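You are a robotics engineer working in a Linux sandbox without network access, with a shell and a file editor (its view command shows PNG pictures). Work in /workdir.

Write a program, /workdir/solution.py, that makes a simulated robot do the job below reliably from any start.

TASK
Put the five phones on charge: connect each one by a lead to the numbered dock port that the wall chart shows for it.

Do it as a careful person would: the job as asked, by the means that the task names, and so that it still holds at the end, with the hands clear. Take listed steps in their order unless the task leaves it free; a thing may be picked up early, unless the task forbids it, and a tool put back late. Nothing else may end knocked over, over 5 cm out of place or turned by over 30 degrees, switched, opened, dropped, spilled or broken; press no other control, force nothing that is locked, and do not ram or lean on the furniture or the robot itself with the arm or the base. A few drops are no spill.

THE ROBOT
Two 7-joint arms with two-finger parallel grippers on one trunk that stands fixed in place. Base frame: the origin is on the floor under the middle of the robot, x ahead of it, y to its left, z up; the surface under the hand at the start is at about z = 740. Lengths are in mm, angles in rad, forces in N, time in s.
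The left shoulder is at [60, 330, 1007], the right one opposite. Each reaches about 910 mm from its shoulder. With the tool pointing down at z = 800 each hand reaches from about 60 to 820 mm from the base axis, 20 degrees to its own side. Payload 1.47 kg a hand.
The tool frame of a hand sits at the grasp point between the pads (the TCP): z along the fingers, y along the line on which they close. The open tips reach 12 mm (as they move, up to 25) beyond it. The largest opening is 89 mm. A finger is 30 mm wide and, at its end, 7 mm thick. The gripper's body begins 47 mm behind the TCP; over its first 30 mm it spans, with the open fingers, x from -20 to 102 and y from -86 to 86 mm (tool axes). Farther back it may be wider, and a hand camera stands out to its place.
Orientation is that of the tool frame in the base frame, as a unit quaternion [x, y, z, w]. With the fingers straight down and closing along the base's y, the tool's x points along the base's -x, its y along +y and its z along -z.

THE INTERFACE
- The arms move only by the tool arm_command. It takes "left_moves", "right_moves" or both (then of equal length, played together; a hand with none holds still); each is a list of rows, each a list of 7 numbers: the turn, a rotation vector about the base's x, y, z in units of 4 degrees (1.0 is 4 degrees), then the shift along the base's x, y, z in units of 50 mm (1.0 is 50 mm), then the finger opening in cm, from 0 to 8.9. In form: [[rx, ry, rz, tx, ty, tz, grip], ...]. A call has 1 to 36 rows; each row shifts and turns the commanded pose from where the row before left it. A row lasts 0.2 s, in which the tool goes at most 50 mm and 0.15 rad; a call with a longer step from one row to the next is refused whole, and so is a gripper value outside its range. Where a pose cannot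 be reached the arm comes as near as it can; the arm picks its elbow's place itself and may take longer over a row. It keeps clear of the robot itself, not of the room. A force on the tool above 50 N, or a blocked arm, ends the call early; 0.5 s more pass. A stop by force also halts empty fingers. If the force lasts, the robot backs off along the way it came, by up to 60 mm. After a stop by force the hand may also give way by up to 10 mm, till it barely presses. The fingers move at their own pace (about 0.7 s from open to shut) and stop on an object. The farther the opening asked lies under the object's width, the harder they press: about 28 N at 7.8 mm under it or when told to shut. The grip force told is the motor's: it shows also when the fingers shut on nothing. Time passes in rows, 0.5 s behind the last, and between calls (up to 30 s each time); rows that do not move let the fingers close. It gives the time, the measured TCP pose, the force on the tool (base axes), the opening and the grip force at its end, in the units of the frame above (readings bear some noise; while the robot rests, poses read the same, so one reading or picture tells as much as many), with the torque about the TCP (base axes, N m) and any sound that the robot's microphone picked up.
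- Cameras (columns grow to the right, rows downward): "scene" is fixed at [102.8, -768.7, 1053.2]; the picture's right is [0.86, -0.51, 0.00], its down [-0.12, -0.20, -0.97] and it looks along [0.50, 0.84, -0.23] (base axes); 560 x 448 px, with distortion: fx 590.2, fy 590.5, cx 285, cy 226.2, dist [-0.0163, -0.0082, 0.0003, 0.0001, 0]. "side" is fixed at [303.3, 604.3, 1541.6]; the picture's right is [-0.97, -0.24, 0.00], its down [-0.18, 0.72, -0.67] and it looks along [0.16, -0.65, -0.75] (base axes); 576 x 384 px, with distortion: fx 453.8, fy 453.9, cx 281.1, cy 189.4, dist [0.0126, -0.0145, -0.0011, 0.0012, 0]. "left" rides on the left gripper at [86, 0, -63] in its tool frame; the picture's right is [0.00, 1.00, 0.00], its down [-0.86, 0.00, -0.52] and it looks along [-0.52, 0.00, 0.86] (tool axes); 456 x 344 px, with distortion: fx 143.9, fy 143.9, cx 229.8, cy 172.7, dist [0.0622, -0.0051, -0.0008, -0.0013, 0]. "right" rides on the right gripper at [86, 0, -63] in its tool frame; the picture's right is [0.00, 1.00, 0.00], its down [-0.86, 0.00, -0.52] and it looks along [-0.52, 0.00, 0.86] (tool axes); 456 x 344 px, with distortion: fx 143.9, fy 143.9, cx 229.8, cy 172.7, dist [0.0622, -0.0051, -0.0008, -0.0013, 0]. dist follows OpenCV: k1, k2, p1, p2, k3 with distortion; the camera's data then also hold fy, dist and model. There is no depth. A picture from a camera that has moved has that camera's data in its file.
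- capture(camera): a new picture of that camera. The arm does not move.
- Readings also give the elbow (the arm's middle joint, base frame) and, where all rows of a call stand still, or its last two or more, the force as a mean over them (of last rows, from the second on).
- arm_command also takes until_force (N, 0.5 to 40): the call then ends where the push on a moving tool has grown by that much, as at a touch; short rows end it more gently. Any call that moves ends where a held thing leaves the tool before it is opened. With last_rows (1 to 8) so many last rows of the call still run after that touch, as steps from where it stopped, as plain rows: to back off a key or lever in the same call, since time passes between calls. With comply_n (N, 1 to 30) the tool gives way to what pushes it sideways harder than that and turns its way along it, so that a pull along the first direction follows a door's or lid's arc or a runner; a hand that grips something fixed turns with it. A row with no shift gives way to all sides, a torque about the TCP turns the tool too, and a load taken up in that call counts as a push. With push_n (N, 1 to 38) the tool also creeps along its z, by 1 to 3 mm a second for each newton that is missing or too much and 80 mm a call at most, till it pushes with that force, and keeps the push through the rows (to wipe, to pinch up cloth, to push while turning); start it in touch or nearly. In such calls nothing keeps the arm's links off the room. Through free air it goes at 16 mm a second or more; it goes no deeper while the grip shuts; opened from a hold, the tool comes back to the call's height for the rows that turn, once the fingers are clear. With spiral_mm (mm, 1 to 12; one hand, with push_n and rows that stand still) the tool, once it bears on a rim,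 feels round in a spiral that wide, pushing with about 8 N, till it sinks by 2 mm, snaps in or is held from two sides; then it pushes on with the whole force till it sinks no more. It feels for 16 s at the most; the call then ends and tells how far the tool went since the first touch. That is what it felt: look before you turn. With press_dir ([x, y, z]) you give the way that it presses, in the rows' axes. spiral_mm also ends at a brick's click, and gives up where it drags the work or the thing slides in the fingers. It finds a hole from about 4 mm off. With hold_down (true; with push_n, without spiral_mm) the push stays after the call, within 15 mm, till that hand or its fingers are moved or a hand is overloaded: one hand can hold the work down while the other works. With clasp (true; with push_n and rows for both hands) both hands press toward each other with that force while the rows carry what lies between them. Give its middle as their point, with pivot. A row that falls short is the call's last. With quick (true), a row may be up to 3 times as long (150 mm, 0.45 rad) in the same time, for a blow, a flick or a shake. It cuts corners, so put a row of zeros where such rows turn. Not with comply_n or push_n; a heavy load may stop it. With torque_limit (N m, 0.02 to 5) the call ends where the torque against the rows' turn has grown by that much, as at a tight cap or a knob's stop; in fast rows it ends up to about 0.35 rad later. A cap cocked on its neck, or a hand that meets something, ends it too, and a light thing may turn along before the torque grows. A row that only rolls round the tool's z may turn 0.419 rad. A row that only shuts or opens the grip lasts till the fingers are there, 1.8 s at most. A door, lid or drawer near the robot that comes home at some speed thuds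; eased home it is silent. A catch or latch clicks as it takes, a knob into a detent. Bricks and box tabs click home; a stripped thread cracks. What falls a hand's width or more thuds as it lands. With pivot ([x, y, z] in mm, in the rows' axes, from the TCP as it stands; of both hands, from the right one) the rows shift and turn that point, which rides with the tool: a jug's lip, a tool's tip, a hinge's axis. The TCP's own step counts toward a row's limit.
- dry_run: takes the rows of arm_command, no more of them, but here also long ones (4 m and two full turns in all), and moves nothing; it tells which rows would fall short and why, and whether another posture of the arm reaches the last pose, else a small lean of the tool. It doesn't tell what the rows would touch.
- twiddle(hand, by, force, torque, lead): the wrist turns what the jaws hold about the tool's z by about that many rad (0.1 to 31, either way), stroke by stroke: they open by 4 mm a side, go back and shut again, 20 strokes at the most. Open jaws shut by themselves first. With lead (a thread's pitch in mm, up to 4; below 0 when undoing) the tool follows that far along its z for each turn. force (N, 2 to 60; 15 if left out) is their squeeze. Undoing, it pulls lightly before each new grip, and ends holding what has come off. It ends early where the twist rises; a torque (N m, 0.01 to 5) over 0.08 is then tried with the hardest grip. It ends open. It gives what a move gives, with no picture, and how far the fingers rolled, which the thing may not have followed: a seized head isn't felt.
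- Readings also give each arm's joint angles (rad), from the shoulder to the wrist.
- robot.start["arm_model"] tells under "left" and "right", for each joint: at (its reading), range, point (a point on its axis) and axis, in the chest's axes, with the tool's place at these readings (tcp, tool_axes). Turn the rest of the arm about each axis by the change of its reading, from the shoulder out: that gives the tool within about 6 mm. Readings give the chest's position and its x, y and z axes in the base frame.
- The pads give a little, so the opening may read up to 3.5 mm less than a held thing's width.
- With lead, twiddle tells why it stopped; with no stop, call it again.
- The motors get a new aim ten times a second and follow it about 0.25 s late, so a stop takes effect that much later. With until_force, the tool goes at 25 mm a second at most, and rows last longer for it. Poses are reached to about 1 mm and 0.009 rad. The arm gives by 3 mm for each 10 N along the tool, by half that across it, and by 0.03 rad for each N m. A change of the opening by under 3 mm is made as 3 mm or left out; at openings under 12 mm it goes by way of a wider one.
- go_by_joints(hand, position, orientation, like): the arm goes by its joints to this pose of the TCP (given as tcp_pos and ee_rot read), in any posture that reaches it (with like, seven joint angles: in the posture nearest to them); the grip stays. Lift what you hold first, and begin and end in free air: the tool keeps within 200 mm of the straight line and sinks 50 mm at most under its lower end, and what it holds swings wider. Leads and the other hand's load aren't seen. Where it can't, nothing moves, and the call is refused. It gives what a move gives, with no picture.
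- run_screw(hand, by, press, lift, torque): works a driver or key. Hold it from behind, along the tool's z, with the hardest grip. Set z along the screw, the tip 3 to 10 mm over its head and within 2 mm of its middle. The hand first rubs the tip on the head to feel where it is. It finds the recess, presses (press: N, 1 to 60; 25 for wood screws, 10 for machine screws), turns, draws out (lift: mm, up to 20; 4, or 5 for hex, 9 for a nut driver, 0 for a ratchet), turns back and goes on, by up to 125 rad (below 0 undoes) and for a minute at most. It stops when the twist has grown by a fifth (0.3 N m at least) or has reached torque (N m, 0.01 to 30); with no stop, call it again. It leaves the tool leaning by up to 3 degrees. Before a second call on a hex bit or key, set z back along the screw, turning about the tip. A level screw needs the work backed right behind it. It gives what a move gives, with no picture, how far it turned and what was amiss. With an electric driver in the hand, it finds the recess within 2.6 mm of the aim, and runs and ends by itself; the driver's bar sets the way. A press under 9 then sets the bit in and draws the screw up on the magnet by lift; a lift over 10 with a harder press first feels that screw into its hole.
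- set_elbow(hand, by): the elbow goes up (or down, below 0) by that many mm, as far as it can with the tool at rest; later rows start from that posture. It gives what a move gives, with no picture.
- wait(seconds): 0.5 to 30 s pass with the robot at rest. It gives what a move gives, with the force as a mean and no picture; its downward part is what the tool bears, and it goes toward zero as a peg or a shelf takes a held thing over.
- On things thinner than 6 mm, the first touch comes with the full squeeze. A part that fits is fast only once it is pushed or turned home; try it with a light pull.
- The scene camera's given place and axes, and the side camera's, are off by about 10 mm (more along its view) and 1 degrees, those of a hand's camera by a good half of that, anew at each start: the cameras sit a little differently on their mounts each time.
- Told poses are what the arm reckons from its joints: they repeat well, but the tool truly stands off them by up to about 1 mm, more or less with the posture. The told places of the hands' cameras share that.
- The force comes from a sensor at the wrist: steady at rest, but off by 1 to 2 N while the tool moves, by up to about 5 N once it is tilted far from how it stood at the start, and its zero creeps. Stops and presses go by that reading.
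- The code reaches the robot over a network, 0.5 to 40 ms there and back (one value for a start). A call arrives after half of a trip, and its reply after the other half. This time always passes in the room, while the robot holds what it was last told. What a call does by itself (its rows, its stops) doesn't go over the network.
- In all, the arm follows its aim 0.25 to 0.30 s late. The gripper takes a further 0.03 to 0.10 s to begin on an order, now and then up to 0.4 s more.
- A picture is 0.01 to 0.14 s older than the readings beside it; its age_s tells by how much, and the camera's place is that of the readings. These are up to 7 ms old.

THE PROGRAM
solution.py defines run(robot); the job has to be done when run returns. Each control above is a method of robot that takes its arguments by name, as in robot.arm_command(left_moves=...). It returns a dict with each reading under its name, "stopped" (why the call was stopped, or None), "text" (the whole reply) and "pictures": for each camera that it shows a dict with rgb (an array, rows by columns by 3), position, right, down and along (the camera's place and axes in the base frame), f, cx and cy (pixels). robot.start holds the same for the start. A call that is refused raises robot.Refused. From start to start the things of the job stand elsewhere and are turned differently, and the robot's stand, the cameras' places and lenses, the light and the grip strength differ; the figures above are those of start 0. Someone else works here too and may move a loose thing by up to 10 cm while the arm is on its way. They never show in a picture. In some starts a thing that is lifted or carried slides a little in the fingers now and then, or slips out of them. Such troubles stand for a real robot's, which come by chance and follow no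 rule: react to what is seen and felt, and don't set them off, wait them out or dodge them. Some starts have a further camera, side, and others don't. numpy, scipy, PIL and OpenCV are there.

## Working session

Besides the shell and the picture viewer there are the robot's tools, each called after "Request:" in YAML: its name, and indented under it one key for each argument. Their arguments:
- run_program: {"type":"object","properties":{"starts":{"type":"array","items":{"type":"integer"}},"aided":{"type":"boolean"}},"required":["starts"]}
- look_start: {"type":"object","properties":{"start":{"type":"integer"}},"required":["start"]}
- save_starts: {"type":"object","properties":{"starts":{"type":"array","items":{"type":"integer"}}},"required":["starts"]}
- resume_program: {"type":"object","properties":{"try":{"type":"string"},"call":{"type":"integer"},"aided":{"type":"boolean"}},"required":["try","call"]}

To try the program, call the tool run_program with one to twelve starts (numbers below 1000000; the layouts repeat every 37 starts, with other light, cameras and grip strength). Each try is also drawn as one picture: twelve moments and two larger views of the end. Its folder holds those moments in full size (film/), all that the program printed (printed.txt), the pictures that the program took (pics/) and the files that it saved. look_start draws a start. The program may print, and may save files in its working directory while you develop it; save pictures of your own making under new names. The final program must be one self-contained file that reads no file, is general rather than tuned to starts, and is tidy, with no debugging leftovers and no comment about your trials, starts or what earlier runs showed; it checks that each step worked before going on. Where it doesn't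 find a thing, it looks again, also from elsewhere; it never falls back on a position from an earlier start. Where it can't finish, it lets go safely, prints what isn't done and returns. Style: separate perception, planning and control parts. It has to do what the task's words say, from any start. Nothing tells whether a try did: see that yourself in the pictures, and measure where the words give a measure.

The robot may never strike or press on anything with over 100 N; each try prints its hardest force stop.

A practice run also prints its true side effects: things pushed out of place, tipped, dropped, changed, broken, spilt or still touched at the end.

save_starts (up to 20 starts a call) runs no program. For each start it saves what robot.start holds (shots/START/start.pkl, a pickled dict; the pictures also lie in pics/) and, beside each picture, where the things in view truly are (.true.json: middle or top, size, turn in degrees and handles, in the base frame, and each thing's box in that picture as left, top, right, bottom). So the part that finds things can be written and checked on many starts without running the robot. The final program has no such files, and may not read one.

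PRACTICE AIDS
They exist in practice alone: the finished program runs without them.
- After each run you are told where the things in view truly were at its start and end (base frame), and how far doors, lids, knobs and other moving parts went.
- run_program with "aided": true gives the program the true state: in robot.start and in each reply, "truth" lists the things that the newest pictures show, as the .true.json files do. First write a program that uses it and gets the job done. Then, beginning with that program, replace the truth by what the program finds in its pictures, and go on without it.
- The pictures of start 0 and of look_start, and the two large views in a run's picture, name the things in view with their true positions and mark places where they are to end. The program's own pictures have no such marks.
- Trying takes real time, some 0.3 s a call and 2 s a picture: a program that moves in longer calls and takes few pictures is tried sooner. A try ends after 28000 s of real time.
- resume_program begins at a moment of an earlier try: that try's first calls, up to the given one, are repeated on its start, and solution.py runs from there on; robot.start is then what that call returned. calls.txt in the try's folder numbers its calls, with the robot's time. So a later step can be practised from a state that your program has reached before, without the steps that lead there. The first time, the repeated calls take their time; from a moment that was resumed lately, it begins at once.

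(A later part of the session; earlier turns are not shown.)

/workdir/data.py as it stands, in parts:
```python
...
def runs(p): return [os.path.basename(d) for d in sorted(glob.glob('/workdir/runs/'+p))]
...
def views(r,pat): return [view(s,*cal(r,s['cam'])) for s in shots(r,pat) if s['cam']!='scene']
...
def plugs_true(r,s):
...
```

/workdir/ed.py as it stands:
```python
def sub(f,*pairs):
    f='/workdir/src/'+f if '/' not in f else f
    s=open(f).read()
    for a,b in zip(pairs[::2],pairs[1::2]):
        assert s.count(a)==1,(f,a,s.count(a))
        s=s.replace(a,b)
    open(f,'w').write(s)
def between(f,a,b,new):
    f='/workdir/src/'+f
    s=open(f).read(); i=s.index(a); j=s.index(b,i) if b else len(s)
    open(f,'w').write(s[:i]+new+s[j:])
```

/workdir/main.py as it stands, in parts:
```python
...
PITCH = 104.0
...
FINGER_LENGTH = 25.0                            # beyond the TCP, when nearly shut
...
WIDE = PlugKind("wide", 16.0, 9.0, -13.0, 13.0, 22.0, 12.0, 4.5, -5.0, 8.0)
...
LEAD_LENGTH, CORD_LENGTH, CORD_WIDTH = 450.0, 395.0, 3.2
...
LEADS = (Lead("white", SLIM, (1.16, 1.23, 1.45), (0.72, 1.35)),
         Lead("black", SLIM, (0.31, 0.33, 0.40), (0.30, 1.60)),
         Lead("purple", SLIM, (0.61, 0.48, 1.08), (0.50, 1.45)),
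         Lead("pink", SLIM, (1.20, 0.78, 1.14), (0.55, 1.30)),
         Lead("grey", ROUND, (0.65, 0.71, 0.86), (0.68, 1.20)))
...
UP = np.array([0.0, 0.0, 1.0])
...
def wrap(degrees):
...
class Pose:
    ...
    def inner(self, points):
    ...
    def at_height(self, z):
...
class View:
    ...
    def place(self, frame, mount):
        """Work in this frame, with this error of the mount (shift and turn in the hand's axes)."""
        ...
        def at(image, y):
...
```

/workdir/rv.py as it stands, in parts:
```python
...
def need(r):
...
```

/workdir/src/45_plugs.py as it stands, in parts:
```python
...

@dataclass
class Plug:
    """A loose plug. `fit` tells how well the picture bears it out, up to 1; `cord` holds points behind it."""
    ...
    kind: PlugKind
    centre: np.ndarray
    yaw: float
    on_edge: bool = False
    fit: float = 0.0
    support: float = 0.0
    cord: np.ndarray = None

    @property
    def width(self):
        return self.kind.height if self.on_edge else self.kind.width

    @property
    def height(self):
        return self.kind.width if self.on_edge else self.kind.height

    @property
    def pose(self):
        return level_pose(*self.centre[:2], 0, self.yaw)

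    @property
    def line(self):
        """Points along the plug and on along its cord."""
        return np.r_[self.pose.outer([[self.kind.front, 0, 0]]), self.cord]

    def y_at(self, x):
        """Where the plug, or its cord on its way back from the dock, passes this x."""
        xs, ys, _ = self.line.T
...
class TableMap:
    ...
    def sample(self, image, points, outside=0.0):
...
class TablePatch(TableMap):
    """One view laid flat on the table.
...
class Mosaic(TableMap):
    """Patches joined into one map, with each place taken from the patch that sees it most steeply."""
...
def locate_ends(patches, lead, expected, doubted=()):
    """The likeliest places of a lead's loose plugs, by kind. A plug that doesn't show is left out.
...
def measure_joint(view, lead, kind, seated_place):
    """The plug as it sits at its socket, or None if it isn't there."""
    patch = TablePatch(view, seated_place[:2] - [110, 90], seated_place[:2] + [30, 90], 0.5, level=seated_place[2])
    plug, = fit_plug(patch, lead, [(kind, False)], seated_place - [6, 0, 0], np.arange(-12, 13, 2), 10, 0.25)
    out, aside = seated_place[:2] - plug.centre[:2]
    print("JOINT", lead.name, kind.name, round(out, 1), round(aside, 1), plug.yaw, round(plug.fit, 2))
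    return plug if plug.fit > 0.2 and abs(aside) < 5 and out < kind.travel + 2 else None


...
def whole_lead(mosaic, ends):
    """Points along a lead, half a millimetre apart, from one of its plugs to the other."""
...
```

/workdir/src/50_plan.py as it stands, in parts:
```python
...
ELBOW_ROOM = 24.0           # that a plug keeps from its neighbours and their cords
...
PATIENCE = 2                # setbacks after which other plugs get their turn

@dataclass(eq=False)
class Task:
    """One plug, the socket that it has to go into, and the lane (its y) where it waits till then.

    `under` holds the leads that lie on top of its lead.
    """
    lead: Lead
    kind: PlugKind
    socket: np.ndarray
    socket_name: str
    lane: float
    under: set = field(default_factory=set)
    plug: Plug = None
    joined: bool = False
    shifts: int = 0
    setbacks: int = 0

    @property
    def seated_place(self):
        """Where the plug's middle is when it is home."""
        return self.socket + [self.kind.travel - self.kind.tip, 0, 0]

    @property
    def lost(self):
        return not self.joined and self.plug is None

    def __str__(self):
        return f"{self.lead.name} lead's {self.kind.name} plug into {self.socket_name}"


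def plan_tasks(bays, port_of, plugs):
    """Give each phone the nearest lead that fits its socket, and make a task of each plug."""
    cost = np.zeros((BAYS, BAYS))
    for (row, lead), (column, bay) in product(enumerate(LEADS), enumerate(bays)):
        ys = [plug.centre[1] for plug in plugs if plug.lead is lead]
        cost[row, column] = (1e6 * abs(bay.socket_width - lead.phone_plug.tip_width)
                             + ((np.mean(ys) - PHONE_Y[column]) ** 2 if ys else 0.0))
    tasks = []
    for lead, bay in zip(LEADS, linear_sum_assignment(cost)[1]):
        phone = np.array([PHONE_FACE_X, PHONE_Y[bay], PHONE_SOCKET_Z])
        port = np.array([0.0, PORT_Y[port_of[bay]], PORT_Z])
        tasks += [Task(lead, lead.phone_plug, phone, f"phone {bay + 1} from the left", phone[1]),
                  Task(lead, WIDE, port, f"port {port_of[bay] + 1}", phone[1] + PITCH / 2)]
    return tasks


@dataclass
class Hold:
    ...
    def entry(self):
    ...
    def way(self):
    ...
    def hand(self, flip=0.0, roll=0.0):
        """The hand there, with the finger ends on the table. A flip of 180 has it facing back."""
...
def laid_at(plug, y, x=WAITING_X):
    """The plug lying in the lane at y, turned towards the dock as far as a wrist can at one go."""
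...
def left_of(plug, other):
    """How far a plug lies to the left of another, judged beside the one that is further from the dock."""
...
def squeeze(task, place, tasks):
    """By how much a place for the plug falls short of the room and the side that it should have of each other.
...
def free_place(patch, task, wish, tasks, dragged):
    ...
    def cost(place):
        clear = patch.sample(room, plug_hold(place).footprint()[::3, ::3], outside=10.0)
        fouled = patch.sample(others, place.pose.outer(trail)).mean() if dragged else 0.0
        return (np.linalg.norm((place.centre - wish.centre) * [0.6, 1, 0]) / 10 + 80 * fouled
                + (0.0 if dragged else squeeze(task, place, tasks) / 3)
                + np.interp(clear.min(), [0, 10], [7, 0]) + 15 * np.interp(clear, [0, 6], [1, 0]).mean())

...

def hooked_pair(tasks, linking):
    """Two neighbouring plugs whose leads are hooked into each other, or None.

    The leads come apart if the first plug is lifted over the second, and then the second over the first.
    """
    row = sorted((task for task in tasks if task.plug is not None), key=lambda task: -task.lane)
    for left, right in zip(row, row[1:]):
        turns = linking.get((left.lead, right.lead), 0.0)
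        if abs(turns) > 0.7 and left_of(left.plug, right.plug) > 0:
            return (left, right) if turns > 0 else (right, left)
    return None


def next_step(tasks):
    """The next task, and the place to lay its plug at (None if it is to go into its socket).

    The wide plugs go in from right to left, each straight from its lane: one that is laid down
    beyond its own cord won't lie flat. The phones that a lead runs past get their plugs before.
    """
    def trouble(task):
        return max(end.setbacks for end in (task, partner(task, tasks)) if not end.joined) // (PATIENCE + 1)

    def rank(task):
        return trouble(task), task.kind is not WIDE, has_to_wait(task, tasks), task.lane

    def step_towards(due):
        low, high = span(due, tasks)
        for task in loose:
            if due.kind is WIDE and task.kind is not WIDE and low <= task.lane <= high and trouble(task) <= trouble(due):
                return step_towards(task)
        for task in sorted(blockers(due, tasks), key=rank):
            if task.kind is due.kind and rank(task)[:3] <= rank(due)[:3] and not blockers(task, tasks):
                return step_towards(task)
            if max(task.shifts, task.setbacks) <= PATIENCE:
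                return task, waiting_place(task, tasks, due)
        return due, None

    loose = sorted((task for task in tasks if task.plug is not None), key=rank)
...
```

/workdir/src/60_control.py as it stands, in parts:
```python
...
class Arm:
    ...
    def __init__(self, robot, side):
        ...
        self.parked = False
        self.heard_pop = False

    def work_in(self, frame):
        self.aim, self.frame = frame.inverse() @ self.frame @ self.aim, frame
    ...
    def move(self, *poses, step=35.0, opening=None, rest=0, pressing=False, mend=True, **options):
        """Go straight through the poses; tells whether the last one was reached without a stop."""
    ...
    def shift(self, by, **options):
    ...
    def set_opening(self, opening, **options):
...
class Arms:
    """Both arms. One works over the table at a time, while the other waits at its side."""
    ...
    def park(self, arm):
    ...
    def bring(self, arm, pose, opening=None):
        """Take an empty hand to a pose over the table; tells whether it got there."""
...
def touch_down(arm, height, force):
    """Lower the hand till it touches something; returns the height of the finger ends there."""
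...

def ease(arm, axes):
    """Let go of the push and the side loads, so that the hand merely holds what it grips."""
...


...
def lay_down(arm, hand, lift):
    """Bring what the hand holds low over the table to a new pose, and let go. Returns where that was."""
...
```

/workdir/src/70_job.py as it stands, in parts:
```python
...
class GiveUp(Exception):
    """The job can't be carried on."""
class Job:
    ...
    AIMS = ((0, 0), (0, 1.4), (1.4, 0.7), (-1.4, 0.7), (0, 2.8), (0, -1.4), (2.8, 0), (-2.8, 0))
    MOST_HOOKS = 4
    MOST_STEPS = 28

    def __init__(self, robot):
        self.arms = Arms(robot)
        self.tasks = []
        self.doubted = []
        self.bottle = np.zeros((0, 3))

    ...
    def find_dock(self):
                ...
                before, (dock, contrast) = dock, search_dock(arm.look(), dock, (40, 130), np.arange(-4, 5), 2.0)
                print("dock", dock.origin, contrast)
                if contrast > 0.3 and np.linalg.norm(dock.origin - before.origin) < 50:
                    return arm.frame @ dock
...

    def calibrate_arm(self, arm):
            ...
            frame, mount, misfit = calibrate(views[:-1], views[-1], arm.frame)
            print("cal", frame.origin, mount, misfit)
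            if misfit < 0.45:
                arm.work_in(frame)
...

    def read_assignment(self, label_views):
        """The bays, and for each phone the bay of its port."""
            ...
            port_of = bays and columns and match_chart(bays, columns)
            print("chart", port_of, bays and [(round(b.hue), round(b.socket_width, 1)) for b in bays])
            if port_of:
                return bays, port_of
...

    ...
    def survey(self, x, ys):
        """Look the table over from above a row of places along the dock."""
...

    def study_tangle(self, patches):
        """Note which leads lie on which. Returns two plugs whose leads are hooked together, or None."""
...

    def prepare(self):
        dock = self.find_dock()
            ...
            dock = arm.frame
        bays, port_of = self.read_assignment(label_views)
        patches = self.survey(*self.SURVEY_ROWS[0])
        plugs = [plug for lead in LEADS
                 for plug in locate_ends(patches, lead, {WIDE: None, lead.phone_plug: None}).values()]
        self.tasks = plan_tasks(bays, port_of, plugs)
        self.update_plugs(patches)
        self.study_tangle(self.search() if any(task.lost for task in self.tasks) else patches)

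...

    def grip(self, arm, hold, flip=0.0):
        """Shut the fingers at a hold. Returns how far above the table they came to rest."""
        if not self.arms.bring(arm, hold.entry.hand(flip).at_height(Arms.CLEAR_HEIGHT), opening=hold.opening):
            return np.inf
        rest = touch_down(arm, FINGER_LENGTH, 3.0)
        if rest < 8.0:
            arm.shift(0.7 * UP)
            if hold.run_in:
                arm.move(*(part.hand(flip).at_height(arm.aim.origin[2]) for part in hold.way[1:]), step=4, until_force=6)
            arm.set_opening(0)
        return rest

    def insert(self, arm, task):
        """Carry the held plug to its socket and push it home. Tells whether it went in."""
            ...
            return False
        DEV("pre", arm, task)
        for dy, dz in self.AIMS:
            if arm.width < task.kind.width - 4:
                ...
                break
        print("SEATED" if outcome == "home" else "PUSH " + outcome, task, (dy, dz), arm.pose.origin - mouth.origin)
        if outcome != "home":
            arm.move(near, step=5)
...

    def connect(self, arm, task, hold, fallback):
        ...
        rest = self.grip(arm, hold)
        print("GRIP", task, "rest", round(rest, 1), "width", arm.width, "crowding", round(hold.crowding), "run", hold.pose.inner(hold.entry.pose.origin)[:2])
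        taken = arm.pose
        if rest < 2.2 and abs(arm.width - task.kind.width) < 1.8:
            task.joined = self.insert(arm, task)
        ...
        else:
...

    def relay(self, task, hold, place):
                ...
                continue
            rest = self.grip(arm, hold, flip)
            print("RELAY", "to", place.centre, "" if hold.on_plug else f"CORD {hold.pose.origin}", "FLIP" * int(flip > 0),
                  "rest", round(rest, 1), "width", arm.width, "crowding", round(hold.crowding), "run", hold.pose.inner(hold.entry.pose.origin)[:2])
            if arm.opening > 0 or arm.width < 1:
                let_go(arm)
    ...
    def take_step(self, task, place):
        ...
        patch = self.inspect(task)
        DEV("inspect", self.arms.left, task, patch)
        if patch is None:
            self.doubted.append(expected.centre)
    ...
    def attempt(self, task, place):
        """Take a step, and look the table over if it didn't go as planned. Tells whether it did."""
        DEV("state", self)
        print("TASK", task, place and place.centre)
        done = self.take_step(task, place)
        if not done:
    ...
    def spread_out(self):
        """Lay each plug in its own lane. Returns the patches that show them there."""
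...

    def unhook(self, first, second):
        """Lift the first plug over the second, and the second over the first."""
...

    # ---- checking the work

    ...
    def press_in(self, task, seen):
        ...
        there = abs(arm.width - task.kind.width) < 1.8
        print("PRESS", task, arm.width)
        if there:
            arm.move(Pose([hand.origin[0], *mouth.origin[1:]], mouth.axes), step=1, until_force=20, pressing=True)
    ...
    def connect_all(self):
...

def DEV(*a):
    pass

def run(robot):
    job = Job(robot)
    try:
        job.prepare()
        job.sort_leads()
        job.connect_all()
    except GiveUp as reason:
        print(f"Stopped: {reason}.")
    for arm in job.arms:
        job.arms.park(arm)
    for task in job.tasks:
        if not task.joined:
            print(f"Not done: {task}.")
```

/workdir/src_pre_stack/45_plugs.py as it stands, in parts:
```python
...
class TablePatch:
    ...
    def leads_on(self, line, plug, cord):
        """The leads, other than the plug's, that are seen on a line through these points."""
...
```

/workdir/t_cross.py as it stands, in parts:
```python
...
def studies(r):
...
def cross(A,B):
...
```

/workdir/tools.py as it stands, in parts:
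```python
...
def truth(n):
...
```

```bash
cd /workdir && cp -r src src_pre_comb && cat > e1.py <<'E'
from ed import *
between('45_plugs.py','@dataclass\nclass Crossing:',None,'''@dataclass(eq=False)
class Crossing:
    """A place where one lead lies on another."""
    upper: Lead
    lower: Lead
    sure: float         # how plain it is which one is on top, up to 1
    depth: dict         # how far along the cord it is from each plug, by the plug's lead and kind


def cross_leads(mosaic, lines):
    """Where two traced leads cross. The upper one keeps its colour there."""
    def sides(line, points):
        along, offset = np.diff(line, axis=0)[:, None], points - line[:-1, None]
        return np.sign(along[..., 0] * offset[..., 1] - along[..., 1] * offset[..., 0])

    def least_kept(colour, other_colour, index):
        own, foreign = np.median(colour, axis=0), np.median(other_colour, axis=0)
        return ((colour[max(index - 12, 0):index + 13] - foreign) @ (own - foreign)).min() / np.sum((own - foreign) ** 2)

    leads, (first, second) = list(lines), lines.values()
    colours = [mosaic.sample(mosaic.colour, line[None])[0] for line in (first, second)]
    crossings = []
    for i, j in np.argwhere(np.diff(sides(first, second), axis=1) * np.diff(sides(second, first), axis=1).T):
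        over = least_kept(*colours, i) - least_kept(*colours[::-1], j)
        depth = {}
        for lead, index in zip(leads, (i, j)):
            depth[lead, WIDE], depth[lead, lead.phone_plug] = index / 2, (len(lines[lead]) - index) / 2
        crossings.append(Crossing(*(leads if over > 0 else leads[::-1]), min(abs(over) / 0.4, 1.0), depth))
    return crossings


def find_crossings(patches, plugs):
    """All crossings among the leads that have both their plugs on the table."""
    mosaic = Mosaic(patches)
    ends = {lead: sorted((plug for plug in plugs if plug.lead is lead), key=lambda plug: plug.kind is not WIDE)
            for lead in LEADS}
    lines = {lead: whole_lead(mosaic, pair) for lead, pair in ends.items() if len(pair) == 2}
    return [crossing for pair in combinations(lines.items(), 2) for crossing in cross_leads(mosaic, dict(pair))]
''')
sub('45_plugs.py','''    print("JOINT", lead.name, kind.name, round(out, 1), round(aside, 1), plug.yaw, round(plug.fit, 2))
''','')
between('50_plan.py','def hooked_pair(','def next_step(','''def leads_on(lead, crossings):
    """The leads that lie on top of this one. That is mostly told by the crossings near the plugs."""
    def weight(upper, lower):
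        return sum(crossing.sure * 0.5 ** (min(crossing.depth.values()) / 50) for crossing in crossings
                   if crossing.upper is upper and crossing.lower is lower)

    return {other for other in LEADS if weight(other, lead) - weight(lead, other) > 0.04}


def comb(row, crossings):
    """How to undo the crossings of two leads, whose tasks are in the order of their plugs: a cost, and the swaps.

    If two neighbouring plugs have the same first crossing, it goes when the upper one is lifted over the lower.
    """
    if not crossings:
        return 0.0 if row[0].lead is row[1].lead else np.inf, []
    ways = [(np.inf, [])]
    for index, (left, right) in enumerate(zip(row, row[1:])):
        one, two = (min(crossings, key=lambda crossing: crossing.depth[task.lead, task.kind]) for task in (left, right))
        if one is two and left.lead is not right.lead:
            swap = (left, right) if one.upper is left.lead else (right, left)
            cost, later = comb([*row[:index], right, left, *row[index + 2:]], [rest for rest in crossings if rest is not one])
            cost += sum(one.depth[task.lead, task.kind] for task in swap)
            ways.append((cost, later[1:] if later[:1] == [swap] else [swap] + later))
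    return min(ways, key=lambda way: (way[0] == np.inf, len(way[1]), way[0]))


def hooked_pairs(tasks, crossings):
    """For each two neighbouring leads that are hooked into each other, the swaps that free them."""
    row = sorted((task for task in tasks if task.plug is not None), key=lambda task: -task.plug.centre[1])
    hooked = {}
    for four in (row[first:first + 4] for first in range(len(row) - 3)):
        pair = frozenset(task.lead for task in four)
        shared = [crossing for crossing in crossings if {crossing.upper, crossing.lower} == pair]
        if len({crossing.upper for crossing in shared if crossing.sure > 0.5}) == 2:
            cost, swaps = comb(four, shared)
            if swaps and cost < np.inf:
                hooked[pair] = swaps
    return hooked


''')
sub('50_plan.py','''        tasks += [Task(lead, lead.phone_plug, phone, f"phone {bay + 1} from the left", phone[1]),
                  Task(lead, WIDE, port, f"port {port_of[bay] + 1}", phone[1] + PITCH / 2)]
    return tasks
''','''        tasks += [Task(lead, lead.phone_plug, phone, f"phone {bay + 1} from the left", phone[1]),
                  Task(lead, WIDE, port, f"port {port_of[bay] + 1}", phone[1] + PITCH / 2)]
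    for task in tasks:
        task.plug = next((plug for plug in plugs if plug.lead is task.lead and plug.kind is task.kind), None)
    return tasks
''','''        return (np.linalg.norm((place.centre - wish.centre) * [0.6, 1, 0]) / 10 + 80 * fouled
                + (0.0 if dragged else squeeze(task, place, tasks) / 3)
''','''        short = 0.0 if dragged else squeeze(task, place, tasks) / ELBOW_ROOM
        return (np.linalg.norm((place.centre - wish.centre) * [0.6, 1, 0]) / 10 + 80 * fouled + 8 * short * (1 + short)
''')
sub('70_job.py',
'''                print("dock", dock.origin, contrast)
''','',
'''            print("cal", frame.origin, mount, misfit)
''','',
'''            print("chart", port_of, bays and [(round(b.hue), round(b.socket_width, 1)) for b in bays])
''','',
'''    MOST_HOOKS = 4
''','''    SWAP_MOVES = ((0, -0.3, -55), (1, 0.2, -110), (0, 0.9, -55))    # which plug, how far across, and its x
    MOST_HOOKS = 6
''',
'''        self.tasks = []
        self.doubted''','''        self.bays = self.port_of = None
        self.tasks = []
        self.doubted''',
'''        DEV("pre", arm, task)
''','',
'''        print("SEATED" if outcome == "home" else "PUSH " + outcome, task, (dy, dz), arm.pose.origin - mouth.origin)
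''','',
'''        print("GRIP", task, "rest", round(rest, 1), "width", arm.width, "crowding", round(hold.crowding), "run", hold.pose.inner(hold.entry.pose.origin)[:2])
''','',
'''        if rest < 2.2 and abs''','''        if rest < 1.8 and abs''',
'''            rest = self.grip(arm, hold, flip)
            print("RELAY", "to", place.centre, "" if hold.on_plug else f"CORD {hold.pose.origin}", "FLIP" * int(flip > 0),
                  "rest", round(rest, 1), "width", arm.width, "crowding", round(hold.crowding), "run", hold.pose.inner(hold.entry.pose.origin)[:2])
''','''            self.grip(arm, hold, flip)
''',
'''        DEV("inspect", self.arms.left, task, patch)
''','',
'''        DEV("state", self)
        print("TASK", task, place and place.centre)
''','',
'''        print("PRESS", task, arm.width)
''','',
'''        bays, port_of = self.read_assignment(label_views)
''','''        self.bays, self.port_of = self.read_assignment(label_views)
''',
'''        self.tasks = plan_tasks(bays, port_of, plugs)
''','''        self.tasks = plan_tasks(self.bays, self.port_of, plugs)
''')
between('70_job.py','    def study_tangle(','    def prepare(','''    @property
    def plugs(self):
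        return [task.plug for task in self.tasks if task.plug is not None]

    def study_tangle(self, patches):
        """Note which leads lie on which. Returns their crossings."""
        crossings = find_crossings(patches + self.survey(*self.BACK_ROW), self.plugs)
        for task in self.tasks:
            task.under = leads_on(task.lead, crossings)
        return crossings

''')
between('70_job.py','    def grip(','    def insert(','''    def grip(self, arm, hold, flip=0.0):
        """Shut the fingers at a hold, unless they stand on more than a cord. Returns how high they stand."""
        if not self.arms.bring(arm, hold.entry.hand(flip).at_height(Arms.CLEAR_HEIGHT), opening=hold.opening):
            return np.inf
        rest = feel_table(arm)
        if hold.run_in and rest < 7.0:
            arm.move(*(part.hand(flip).at_height(arm.aim.origin[2]) for part in hold.way[1:]), step=4, until_force=6)
            rest = rest if rest < 1.8 else feel_table(arm)
        if rest < CORD_WIDTH + 0.8:
            arm.set_opening(0)
        return rest

''')
between('70_job.py','    def unhook(','    # ---- checking','''    def swap(self, upper, lower):
        """Make two neighbouring plugs change lanes, the upper passing over the lower. Tells whether they did."""
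        start, end = upper.lane, lower.lane
        for task in (upper, lower):
            task.under -= {upper.lead, lower.lead}
        for which, share, x in self.SWAP_MOVES:
            task = (upper, lower)[which]
            task.lane = start + share * (end - start)
            if not any(task.plug is not None and self.attempt(task, laid_at(task.plug, task.lane, x)) for _ in range(3)):
                return False
        upper.lane, lower.lane = end, start
        lower.under.add(upper.lead)
        return lower.plug is not None and left_of(upper.plug, lower.plug) * (end - start) > 0

    def unhook(self, swaps):
        """Free two leads of each other. They may change places by that, so the phones are shared out anew."""
        for upper, lower in swaps:
            if not self.swap(upper, lower):
                break
        under = {(task.lead, task.kind): task.under for task in self.tasks}
        self.tasks = plan_tasks(self.bays, self.port_of, self.plugs)
        for task in self.tasks:
            task.under = under[task.lead, task.kind]

    def sort_leads(self):
        """Lay the leads side by side, each before its phone and free of the others."""
        tried = []
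        while True:
            crossings = self.study_tangle(self.spread_out())
            hooked = hooked_pairs(self.tasks, crossings)
            pair = min(hooked, key=tried.count, default=None)
            if pair is None or tried.count(pair) > PATIENCE or len(tried) == self.MOST_HOOKS:
                return
            tried.append(pair)
            self.unhook(hooked[pair])

''')
between('70_job.py','def DEV(',None,'''def run(robot):
    job = Job(robot)
    try:
        job.prepare()
        job.sort_leads()
        job.connect_all()
    except (GiveUp, robot.Refused) as reason:
        print(f"Stopped: {reason}.")
    for arm in job.arms:
        if arm.opening == 0:
            lay_down(arm, arm.aim, 0.0)
        job.arms.park(arm)
    for task in job.tasks:
        if not task.joined:
            print(f"Not done: {task}.")
    if not job.tasks:
        print("Not done: no phone is on charge.")
''')
sub('60_control.py','''def ease(arm, axes):''','''def feel_table(arm):
    """Set the finger ends down and just lift them again. Returns how much higher than usual they met something."""
    height = touch_down(arm, FINGER_LENGTH, 3.0)
    rest = height - np.median(arm.table_heights)
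    if rest < CORD_WIDTH:
        arm.table_heights.append(height)
    arm.shift(0.7 * UP)
    return rest


def ease(arm, axes):''','''        self.heard_pop = False
''','''        self.heard_pop = False
        self.table_heights = [0.7]
''')
E
python e1.py && cat > dev/dbg.py <<'E'

np.set_printoptions(suppress=True, linewidth=200, precision=1)
import sys as _s
def _true(arm, task):
    t = arm.robot.truth.get(f'{task.kind.name} {task.lead.name} plug')
    return t and (arm.frame.inner(t['centre']), float(wrap(t['yaw'] + 90)), t['tilt'], t['foot_top_z'])
def _hook(owner, name, before=None, after=None):
    f = owner[name] if isinstance(owner, dict) else getattr(owner, name)
    def g(*a, **k):
        fr = _s._getframe(1)
        if before: before(fr, *a, **k)
        r = f(*a, **k)
        if after: after(fr, r, *a, **k)
        return r
    owner.__setitem__(name, g) if isinstance(owner, dict) else setattr(owner, name, g)
_G = globals(); _n = lambda t: t.lead.name[:2] + t.kind.name[0].upper(); _total = [0]; ABORT = 14
def _state(fr, job, task, place):
    arm = job.arms.left; out = []
    for t in job.tasks:
        tr = _true(arm, t); n = _n(t)
        if t.joined: continue
        if t.plug is None: out.append(f'{n} ?{tr and tr[0]}'); continue
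        bad = tr and (np.linalg.norm(tr[0][:2] - t.plug.centre[:2]) > 5 or abs(wrap(tr[1] - t.plug.yaw)) > 12)
        out.append(f'{n} {t.plug.centre[0]:.0f},{t.plug.centre[1]:.0f},{t.plug.yaw:.0f}' + ''.join('<' + l.name[:2] for l in t.under) + (f' WRONG{tr[:2]}' if bad else ''))
    print('STATE', ' | '.join(out))
    if _total[0] >= ABORT: raise GiveUp('dev abort')
    print('TASK', task, place and place.centre)
_hook(Job, 'attempt', _state, lambda fr, r, *a: _total.__setitem__(0, _total[0] + (not r)))
def _inspected(fr, patch, job, t):
    tr = _true(job.arms.left, t); p = t.plug
    print('INSPECT', patch is not None, p.centre[:2], round(p.yaw), 'EDGE' * p.on_edge, round(p.fit, 2), 'err', *((p.pose.inner(tr[0])[:2], round(wrap(tr[1] - p.yaw)), tr[3]) if tr else ()))
_hook(Job, 'inspect', None, _inspected)
def _gripped(fr, rest, job, arm, hold, flip=0.0):
    L = fr.f_locals
    head = ('RELAY', 'to', L['place'].centre, '' if hold.on_plug else f'CORD {hold.pose.origin}', 'FLIP' * int(flip > 0)) if fr.f_code.co_name == 'relay' else ('GRIP', L['task'])
    print(*head, 'rest', round(rest, 1), 'width', arm.width, 'crowding', round(hold.crowding), 'run', hold.pose.inner(hold.entry.pose.origin)[:2])
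_hook(Job, 'grip', None, _gripped)
def _pre(fr, arm, mouth, kind):
    L = fr.f_locals
    if (L['dy'], L['dz']) == (0, 0):
        tr = _true(arm, L['task'])
def _pushed(fr, r, arm, mouth, kind):
    L = fr.f_locals
    if r != 'rim' or (L['dy'], L['dz']) == Job.AIMS[-1]: print('SEATED' if r == 'home' else 'PUSH ' + r, L['task'], (L['dy'], L['dz']), arm.pose.origin - L['mouth'].origin)
_hook(_G, 'push_home', None, _pushed)
_hook(Job, 'press_in', None, lambda fr, r, job, task, seen: print('PRESS', task, r, seen and (round(task.seated_place[0] - seen.centre[0], 1), seen.yaw)))
_hook(_G, 'measure_joint', None, lambda fr, p, view, lead, kind, at: print('JOINT', lead.name, kind.name, *((at[:2] - p.centre[:2], p.yaw, round(p.fit, 2)) if p else ('unseen',))))
_hook(_G, 'search_dock', None, lambda fr, r, *a: print('dock', r[0].origin, round(r[1], 2)))
_hook(_G, 'calibrate', None, lambda fr, r, *a: print('cal', r[0].origin, r[1], round(r[2], 2)))
_hook(_G, 'match_chart', None, lambda fr, r, bays, c: print('chart', r, [(round(b.hue), round(b.socket_width, 1)) for b in bays]))
_hook(Job, 'study_tangle', None, lambda fr, r, *a: print('TANGLE', *[f"{c.upper.name[:2]}/{c.lower.name[:2]}:{c.depth[c.upper, WIDE]:.0f},{c.depth[c.lower, WIDE]:.0f}" + '?' * int(c.sure < 0.8) for c in r]))
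_hook(Job, 'unhook', lambda fr, job, swaps: print('TANGLE comb', *[_n(u) + '/' + _n(l) for u, l in swaps]))
_hook(Job, 'swap', None, lambda fr, r, *a: print('SWAPPED' if r else 'SWAP FAILED'))
E
sed -i "s/rest \[01\]\\\\.\\\\d w/rest -?[01]\\\\.\\\\d w/" sm.py && grep -n "rest " sm.py | cut -c1-200; cat rv.py; python mk.py dbg wrap; cat > t_comb.py <<'E'
from t_cross import *
# comb on the cached second studies
for r in [x for p in sys.argv[1:] for x in runs(p)]:
    need(r)
    for ns in list(studies(r))[1:]:
        f=f'/workdir/tmp/study_{r}_{ns[0]}.pkl'
        V=[views(r,f'{n:03d}_*')[0] for n in ns]
        P=[M.TablePatch(v,(-280,v.hand.origin[1]-150),(0,v.hand.origin[1]+150),.8) for v in V]
        T={}
        for v in V: T.update(plugs_true(r,v.shot))
        plugs=[]
        for l in M.LEADS:
            plugs+=M.locate_ends(P[:-4],l,{k:M.Plug(l,k,T[l.name,k.name][0]*[1,1,0],0) for k in (M.WIDE,l.phone_plug)}).values()
        C=M.find_crossings(P,plugs); tasks=[M.Task(p.lead,p.kind,None,'',0,plug=p) for p in plugs]
        n=lambda t:t.lead.name[:2]+t.kind.name[0].upper()
        print(r,ns[0],*[f"{c.upper.name[:2]}/{c.lower.name[:2]}:{c.depth[c.upper,M.WIDE]:.0f},{c.depth[c.lower,M.WIDE]:.0f}"+'?'*int(c.sure<.8) for c in C],'=>',[[n(u)+'/'+n(l) for u,l in s] for s in M.hooked_pairs(tasks,C).values()])
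E
python t_comb.py '023*' '025*139' '025*153' '025*127' '025*134'
```

```text
28:        plain=re.fullmatch(r'(\w\w\w) (\[[^\]]*\] )?#(\d+) I \[[^\]]*\] (-?\d+) [\d.]+ (RELAY to (\[[^\]]*\])|GRIP) rest -?[01]\.\d w [\d.]+( c \d)?( SEATED \(0, 0\) \[[^\]]*\])?( S\d+)?',r)
from data import *
import re,sys
def calib(r):
    out={}
    for c in('left','right'):
        V=[view(s) for s in shots(r,f'*{c}_calibrate_arm')][-6:]
        F,m,e=M.calibrate(V[:-1],V[-1],true_dock(r)); out[r,c]=(F.origin,F.axes,m)
    p=pickle.load(open('/workdir/tmp/cal.pkl','rb')); p.update(out); pickle.dump(p,open('/workdir/tmp/cal.pkl','wb'))
def need(r):
    if (r,'left') not in pickle.load(open('/workdir/tmp/cal.pkl','rb')): calib(r)
def top(V,step=1.6):
    g=M.plane_grid([50,340,20],[0,-1,0],[-1,0,0],(640,290),step)
    Y=np.array([v.camera.origin[1] for v in V]); k=np.abs(g[...,1][...,None]-Y).argmin(-1)
    im=np.zeros(g.shape)
    for i,v in enumerate(V): im[k==i]=v.sample(g)[k==i]
    return u8(im)
if __name__=='__main__':
    r=runs(sys.argv[1])[-1]; need(r); V=views(r,'*survey'); a,b=int(sys.argv[2]),int(sys.argv[3])
    save('a',grid([top(V[4*i:4*i+4]) for i in range(a,min(b,len(V)//4))],3))
023_start0 34 bl/wh:144,264 wh/bl:329,78 => [['whS/blW', 'blW/whS']]
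023_start0 63 => []
023_start10 48 wh/bl:148,181 bl/wh:250,200 wh/bl:278,308 wh/bl:310,115 => [['whS/blW', 'whW/blW', 'whS/blS', 'blS/whW']]
023_start10 66 bl/wh:174,223 bl/wh:256,223 wh/bl:278,302 wh/bl:278,126 => [['whS/blW', 'blW/whW', 'whS/blS', 'blS/whW']]
023_start101 40 wh/bl:244,149 bl/wh:80,316 gr/pi:222,203 gr/pi:118,330 => [['blW/whS', 'whS/blW']]
023_start101 64 gr/pi:222,204 gr/pi:118,329 => []
023_start2 34 wh/bl:242,151 bl/wh:80,312 pu/pi:248,200 pi/pu:130,320 => [['blW/whS', 'whS/blW'], ['piW/puS', 'puS/piW']]
023_start2 52 wh/bl:243,185 bl/wh:131,298 pu/pi:248,200 pi/pu:130,318 => [['blW/whS', 'whS/blW'], ['piW/puS', 'puS/piW']]
023_start2 65 pu/pi:248,200 pi/pu:128,320 => [['piW/puS', 'puS/piW']]
023_start2 78 => []
025_start139 46 bl/wh:108,165 wh/bl:233,282 bl/wh:324,280 bl/wh:40,334 gr/pi:186,234 pi/gr:320,108 => [['blW/whS', 'blW/whW', 'blS/whS', 'whW/blS'], ['piS/grW', 'grW/piS']]
025_start139 63 bl/wh:124,178 wh/bl:230,280 bl/wh:338,299 bl/wh:50,346 gr/pi:186,234 pi/gr:316,112 => [['blW/whS', 'blW/whW', 'blS/whS', 'whW/blS'], ['piS/grW', 'grW/piS']]
025_start139 85 bl/wh:110,152 wh/bl:206,327 bl/wh:386,290 bl/wh:54,336 gr/pi:185,236 pi/gr:316,113 => [['blW/whS', 'blW/whW', 'blS/whS', 'whW/blS'], ['piS/grW', 'grW/piS']]
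025_start139 102 bl/wh:134,169 wh/bl:240,274 bl/wh:322,291 bl/wh:47,358 gr/pi:184,236 pi/gr:319,109 => [['blW/whS', 'blW/whW', 'blS/whS', 'whW/blS'], ['piS/grW', 'grW/piS']]
025_start153 36 bl/wh:150,244 wh/bl:308,89 => [['whS/blW', 'blW/whS']]
025_start153 50 => []
025_start127 33 wh/bl:236,151 bl/wh:104,286 => [['blW/whS', 'whS/blW']]
025_start127 63 => []
025_start134 39 pu/pi:246,183 pi/pu:133,298 => [['piW/puS', 'puS/piW']]
025_start134 54 pu/bl:190,242 pu/bl:155,279 => []
```

```bash
cd /workdir && cat > e1.py <<'E'
from ed import *
sub('70_job.py','''        lower.under.add(upper.lead)
''','')
E
python e1.py && python mk.py dbg wrap
```

```text
(no output)
```

Request:
run_program:
  starts: [158,176]
  aided: true

```text
start 158: the program ran to its end; ended at 1424 s after 823 calls; force stops 0; side effects: none; picture: runs/026_start158/film.png
truly, at the start (base frame, mm): white charging lead middle [348.0, 118.0, 743.0]; wide white plug middle [463.0, 141.0, 745.0], turned -91.0 degrees; slim white plug middle [461.0, 92.0, 744.0], turned -91.0 degrees; black charging lead middle [416.0, 121.0, 743.0]; wide black plug middle [530.0, 96.0, 744.0], turned -113.0 degrees; slim black plug middle [508.0, 46.0, 744.0], turned -115.0 degrees; purple charging lead middle [436.0, -43.0, 743.0]; wide purple plug middle [536.0, -15.0, 744.0], turned -68.0 degrees; slim purple plug middle [556.0, -65.0, 744.0], turned -68.0 degrees; pink charging lead middle [367.0, -84.0, 742.0]; wide pink plug middle [473.0, -31.0, 744.0], turned -77.0 degrees; slim pink plug middle [485.0, -84.0, 744.0], turned -77.0 degrees; grey charging lead middle [371.0, -303.0, 742.0]; wide grey plug middle [445.0, -212.0, 744.0], turned -53.0 degrees; round grey plug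 middle [482.0, -253.0, 744.0], turned -53.0 degrees; screen spray middle [362.0, 267.0, 793.0], turned -90.0 degrees
truly, at the end (base frame, mm): white charging lead middle [485.0, 119.0, 756.0]; wide white plug middle [583.0, 45.0, 760.0], turned -95.0 degrees; slim white plug middle [586.0, 196.0, 787.0], turned -78.0 degrees; black charging lead middle [468.0, 130.0, 751.0]; wide black plug middle [570.0, 155.0, 744.0], turned -96.0 degrees; slim black plug middle [588.0, 95.0, 788.0], turned -90.0 degrees; purple charging lead middle [487.0, 99.0, 764.0]; wide purple plug middle [584.0, 147.0, 760.0], turned -89.0 degrees; slim purple plug middle [588.0, -9.0, 789.0], turned -91.0 degrees; pink charging lead middle [493.0, -169.0, 758.0]; wide pink plug middle [584.0, -269.0, 760.0], turned -91.0 degrees; slim pink plug middle [588.0, -113.0, 789.0], turned -90.0 degrees; grey charging lead middle [484.0, -161.0, 753.0]; wide grey plug middle [584.0, -61.0, 760.0], turned -90.0 degrees; round grey plug middle [591.0, -217.0, 789.0], turned -90.0 degrees; swab tube middle [362.0, 433.0, 780.0], turned -90.0 degrees

start 176: the program ran to its end; ended at 1634 s after 901 calls; force stops 0; side effects: none; picture: runs/026_start176/film.png
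truly, at the start (base frame, mm): white charging lead middle [325.0, 188.0, 743.0]; wide white plug middle [411.0, 266.0, 744.0], turned -68.0 degrees; slim white plug middle [440.0, 218.0, 744.0], turned -59.0 degrees; black charging lead middle [298.0, 172.0, 744.0]; wide black plug middle [416.0, 158.0, 745.0], turned -110.0 degrees; slim black plug middle [396.0, 108.0, 744.0], turned -109.0 degrees; purple charging lead middle [313.0, 42.0, 742.0]; wide purple plug middle [431.0, 48.0, 744.0], turned -100.0 degrees; slim purple plug middle [421.0, -5.0, 744.0], turned -100.0 degrees; pink charging lead middle [334.0, -146.0, 743.0]; wide pink plug middle [435.0, -76.0, 744.0], turned -66.0 degrees; slim pink plug middle [444.0, -129.0, 744.0], turned -66.0 degrees; grey charging lead middle [337.0, -213.0, 743.0]; wide grey plug middle [449.0, -176.0, 744.0], turned -82.0 degrees; round grey plug middle [458.0, -230.0, 744.0], turned -86.0 degrees; red cased phone middle [582.0, 145.0, 789.0], turned -90.0 degrees
truly, at the end (base frame, mm): white charging lead middle [417.0, 11.0, 767.0]; wide white plug middle [484.0, -115.0, 760.0], turned -90.0 degrees; slim white plug middle [488.0, 145.0, 789.0], turned -89.0 degrees; black charging lead middle [393.0, 174.0, 760.0]; wide black plug middle [483.0, 93.0, 760.0], turned -89.0 degrees; slim black plug middle [488.0, 249.0, 789.0], turned -90.0 degrees; purple charging lead middle [377.0, 115.0, 757.0]; wide purple plug middle [484.0, 197.0, 759.0], turned -89.0 degrees; slim purple plug middle [487.0, 42.0, 789.0], turned -91.0 degrees; pink charging lead middle [394.0, -127.0, 759.0]; wide pink plug middle [484.0, -219.0, 760.0], turned -90.0 degrees; slim pink plug middle [488.0, -63.0, 789.0], turned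 -90.0 degrees; grey charging lead middle [384.0, -112.0, 754.0]; wide grey plug middle [484.0, -11.0, 760.0], turned -89.0 degrees; round grey plug middle [492.0, -167.0, 789.0], turned -90.0 degrees; swab tube middle [262.0, 483.0, 780.0], turned -90.0 degrees
```

```bash
cd /workdir && python sm.py '026*' | cut -c1-420
```

```text
== 026_start158
S16
TANGLE wh/bl:40,118 bl/wh:238,134 wh/bl:305,330 pu/pi:234,130
whS [-72 188.5] #24 I [-136 152] -1 0.91 RELAY to [-62 196.5] rest 0.4 w 12.5 run [18]
whW [-72 312] #25 I [-133 203] -14 0.95 [740.0, 751.0] RELAY to [-125 243.8] CORD [-228 212] rest -0.6 w 2.7 S26
piS [-72 -52] #30 I [-111 -23] 14 0.9 RELAY to [-72 -52] rest 0.6 w 12.5 c 1 run [-34 0]
grW [-72 -104] #31 I [-151 -153] 37 0.8 err [-0 3] 0 RELAY to [-72 -104] rest -0.4 w 16.0
 puw[-135 88.9]#32 pus[-88 65]#33 grr#34
blS [-98 149] #35 I [-95 108] -26 0.82 RELAY to [-118 145] rest 0.0 w 12.5 run [24 -0]
piW [-72 0] #36 I [-124 28] 10 0.88 S37
 puw#41 bls[-118 153]#42
whW [-72 312] #43 I [-124 237] -3 0.95 [740.0, 750.0] RELAY to [-72 312] rest -0.2 w 16.0
 whs#44 blw[-125 204]#45
piW [-72 0] #46 I [-125 28] 10 0.88 RELAY to [-72 0] rest 0.0 w 16.0 run [-32] S47
 blw[-125 208]#51 S52
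TANGLE wh/bl:278,280 wh/bl:324,102
 grR#60 piS#61 piW#62 grW#63 puS#64 blS#65 puW#66
blW #67 INSPECT False [-103.6 201.8] -20 0.64 err [67.4 10.3] 1 S68
blW #72 I [-37 189] -17 0.82 S73
blW #77 I [-36 188] -18 0.84 S78
 whS#82 whW#83
blW #84 I [-22 190] -17 0.75 RELAY to [-132 252] CORD [-73 206] rest 0.1 w 3.0 c 33 S85
blW #98 I [-30 215] -5 0.36 RELAY to [-82 196] CORD [-91 221] rest 3.4 w 0.0 c 72 S99
blW #112 I [-27 215] -6 0.32 RELAY to [-82 196] CORD [-132 208] rest -0.2 w 2.3 c 145 S113
blW #117 I [-27 215] -6 0.33 RELAY to [-82 192] CORD [-133 205] rest -0.2 w 2.3 c 161 S118
blW #122 I [-27 215] -6 0.33 RELAY to [-82 192] CORD [-133 202] rest -0.1 w 2.3 c 132 S123
blW #127 I [-27 215] -6 0.34 RELAY to [-82 192] CORD [-130 203] rest 0.0 w 2.3 c 141 S128
blW #132 I [-27 215] -6 0.32 RELAY to [-82 192] CORD [-129 201] rest -0.2 w 2.3 c 127 S133
blW #137 I [-27 215] -6 0.34 RELAY to [-82 192] CORD [-129 199] rest -0.1 w 2.3 c 128 S138
blW #142 I [-27 215] -6 0.31 RELAY to [-82 188] CORD [-131 196] rest 0.0 w 2.3 c 128 S143
Stopped: dev abort. Not done: blW.
REAL 2381 cpu 93
== 026_start176
REFUSED go_by_joints it found no way there; nothing moved S16
TANGLE bl/wh:148,146 wh/bl:210,280 bl/wh:336,279 bl/wh:62,356
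 piw[-118 -22]#24 pis#25 grw#26 grr#27 puw[-62 83.7]#28
puS [-72 52] #29 I [-76 6] -11 0.85 RELAY to [-72 48] rest 0.2 w 12.4 run [12 -0]
 whw#30 whs#31 blw[-115 186.4]#32 bls[-62 148]#33
blW [-125 208.2] #34 I [-88 181] -26 0.81 [740.0, 750.0] RELAY to [-125 208.2] rest 0.0 w 16.1
 piw#35 puw#36 S37
blW [-98 207] #41 I [-121 208] -18 0.93 [743.0, 753.0] RELAY to [-88 191] rest 0.1 w 16.1 c 2 run [-24]
blW [-98 203] #42 I [-69 192] -2 0.83 [740.0, 750.0] RELAY to [-88 187] rest 0.1 w 16.1 S43
 whs#47 S48
TANGLE bl/wh:120,166 wh/bl:224,298 bl/wh:344,283 bl/wh:62,332 gr/pi:186,240 pi/gr:318,112
TANGLE comb blW/whS blW/whW blS/whS whW/blS
blW [-55 192.4] #56 I [-85 189] -7 0.87 [740.0, 750.0] RELAY to [-55 192.4] rest -0.1 w 16.1
 whs[-105 226.4]#57
blW [-55 254.8] #58 I [-80 185] 5 0.9 [740.0, 750.0] RELAY to [-45 274.8] rest -0.1 w 16.1 SWAPPED
blW [-55 244.4] #59 I [-45 273] 8 0.88 [739.0, 753.0]
whW [-110 270.4] #60 #61 I [-104 275] 49 0.73 RELAY to [-125 294.4] FLIP rest -0.3 w 16.1 run [36]
blW [-55 306.8] #62 I [-66 265.1] 10 0.94 RELAY to [-85 342.8] rest -0.1 w 16.1 run [30 -0] SWAPPED
 bls[-55 140.4]#63 whs[-115 190.4]#64
blS [-55 202.8] #65 I [-64 141] -10 0.88 RELAY to [-75 222.8] rest 0.5 w 12.4 SWAPPED
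whW [-55 275.6] #66 I [-140 280] 28 0.92 RELAY to [-55 275.6] rest 0.2 w 16.1 run [-64 -0.1]
 bls[-115 237.6]#67
whW [-55 213.2] #68 I [-68 272] 4 0.94 RELAY to [-45 193.2] rest 0.1 w 16.1 SWAPPED
 bls#69 whs#70 whw[-125 208]#71
blW [-72 312] #72 I [-96 331] 16 0.89 RELAY to [-72 312] FLIP rest -0.4 w 16.1 S73
TANGLE gr/pi:186,244 pi/gr:316,118
TANGLE comb piS/grW grW/piS
 pis[-55 -40.4]#81 grw[-105 -102.4]#82
piS [-55 -98.8] #83 I [-63 -46] 22 0.82 RELAY to [-55 -122.8] rest 0.3 w 12.4 SWAPPED
 grw[-55 -40.4]#84 pis[-105 -82.4]#85
grW [-55 -98.8] #86 I [-54 -41] 8 0.79 RELAY to [-65 -114.8] rest 0.0 w 16.1 SWAPPED
 pis#87 S88
TANGLE gr/pi:218,247 gr/pi:168,294
 grR#96 piS#97 piw[-125 0]#98 grW#99
piW #100 #101 I [-104 35] 8 0.89 GRIP rest 0.0 w 16.1 run [-82.8 -9.1] SEATED (0, 0) [7.6 0 0]
 puS#102 whS#103 puW#104
whW #105 #106 I [-83 242] 16 0.93 RELAY to [-135 216] rest 0.3 w 16.1 c 2 run [-24 -0]
whW #107 I [-128 219] 38 0.89 GRIP rest -0.4 w 16.1 SEATED (0, 1.4) [7 -0.4 0.7]
 blS#108 blW#109
REAL 2800 cpu 104
```

```bash
cd /workdir && python t_top.py 026_start158 16-23 52-59 64 65 66 67 68-71 72 84
```

```text
(no output)
```

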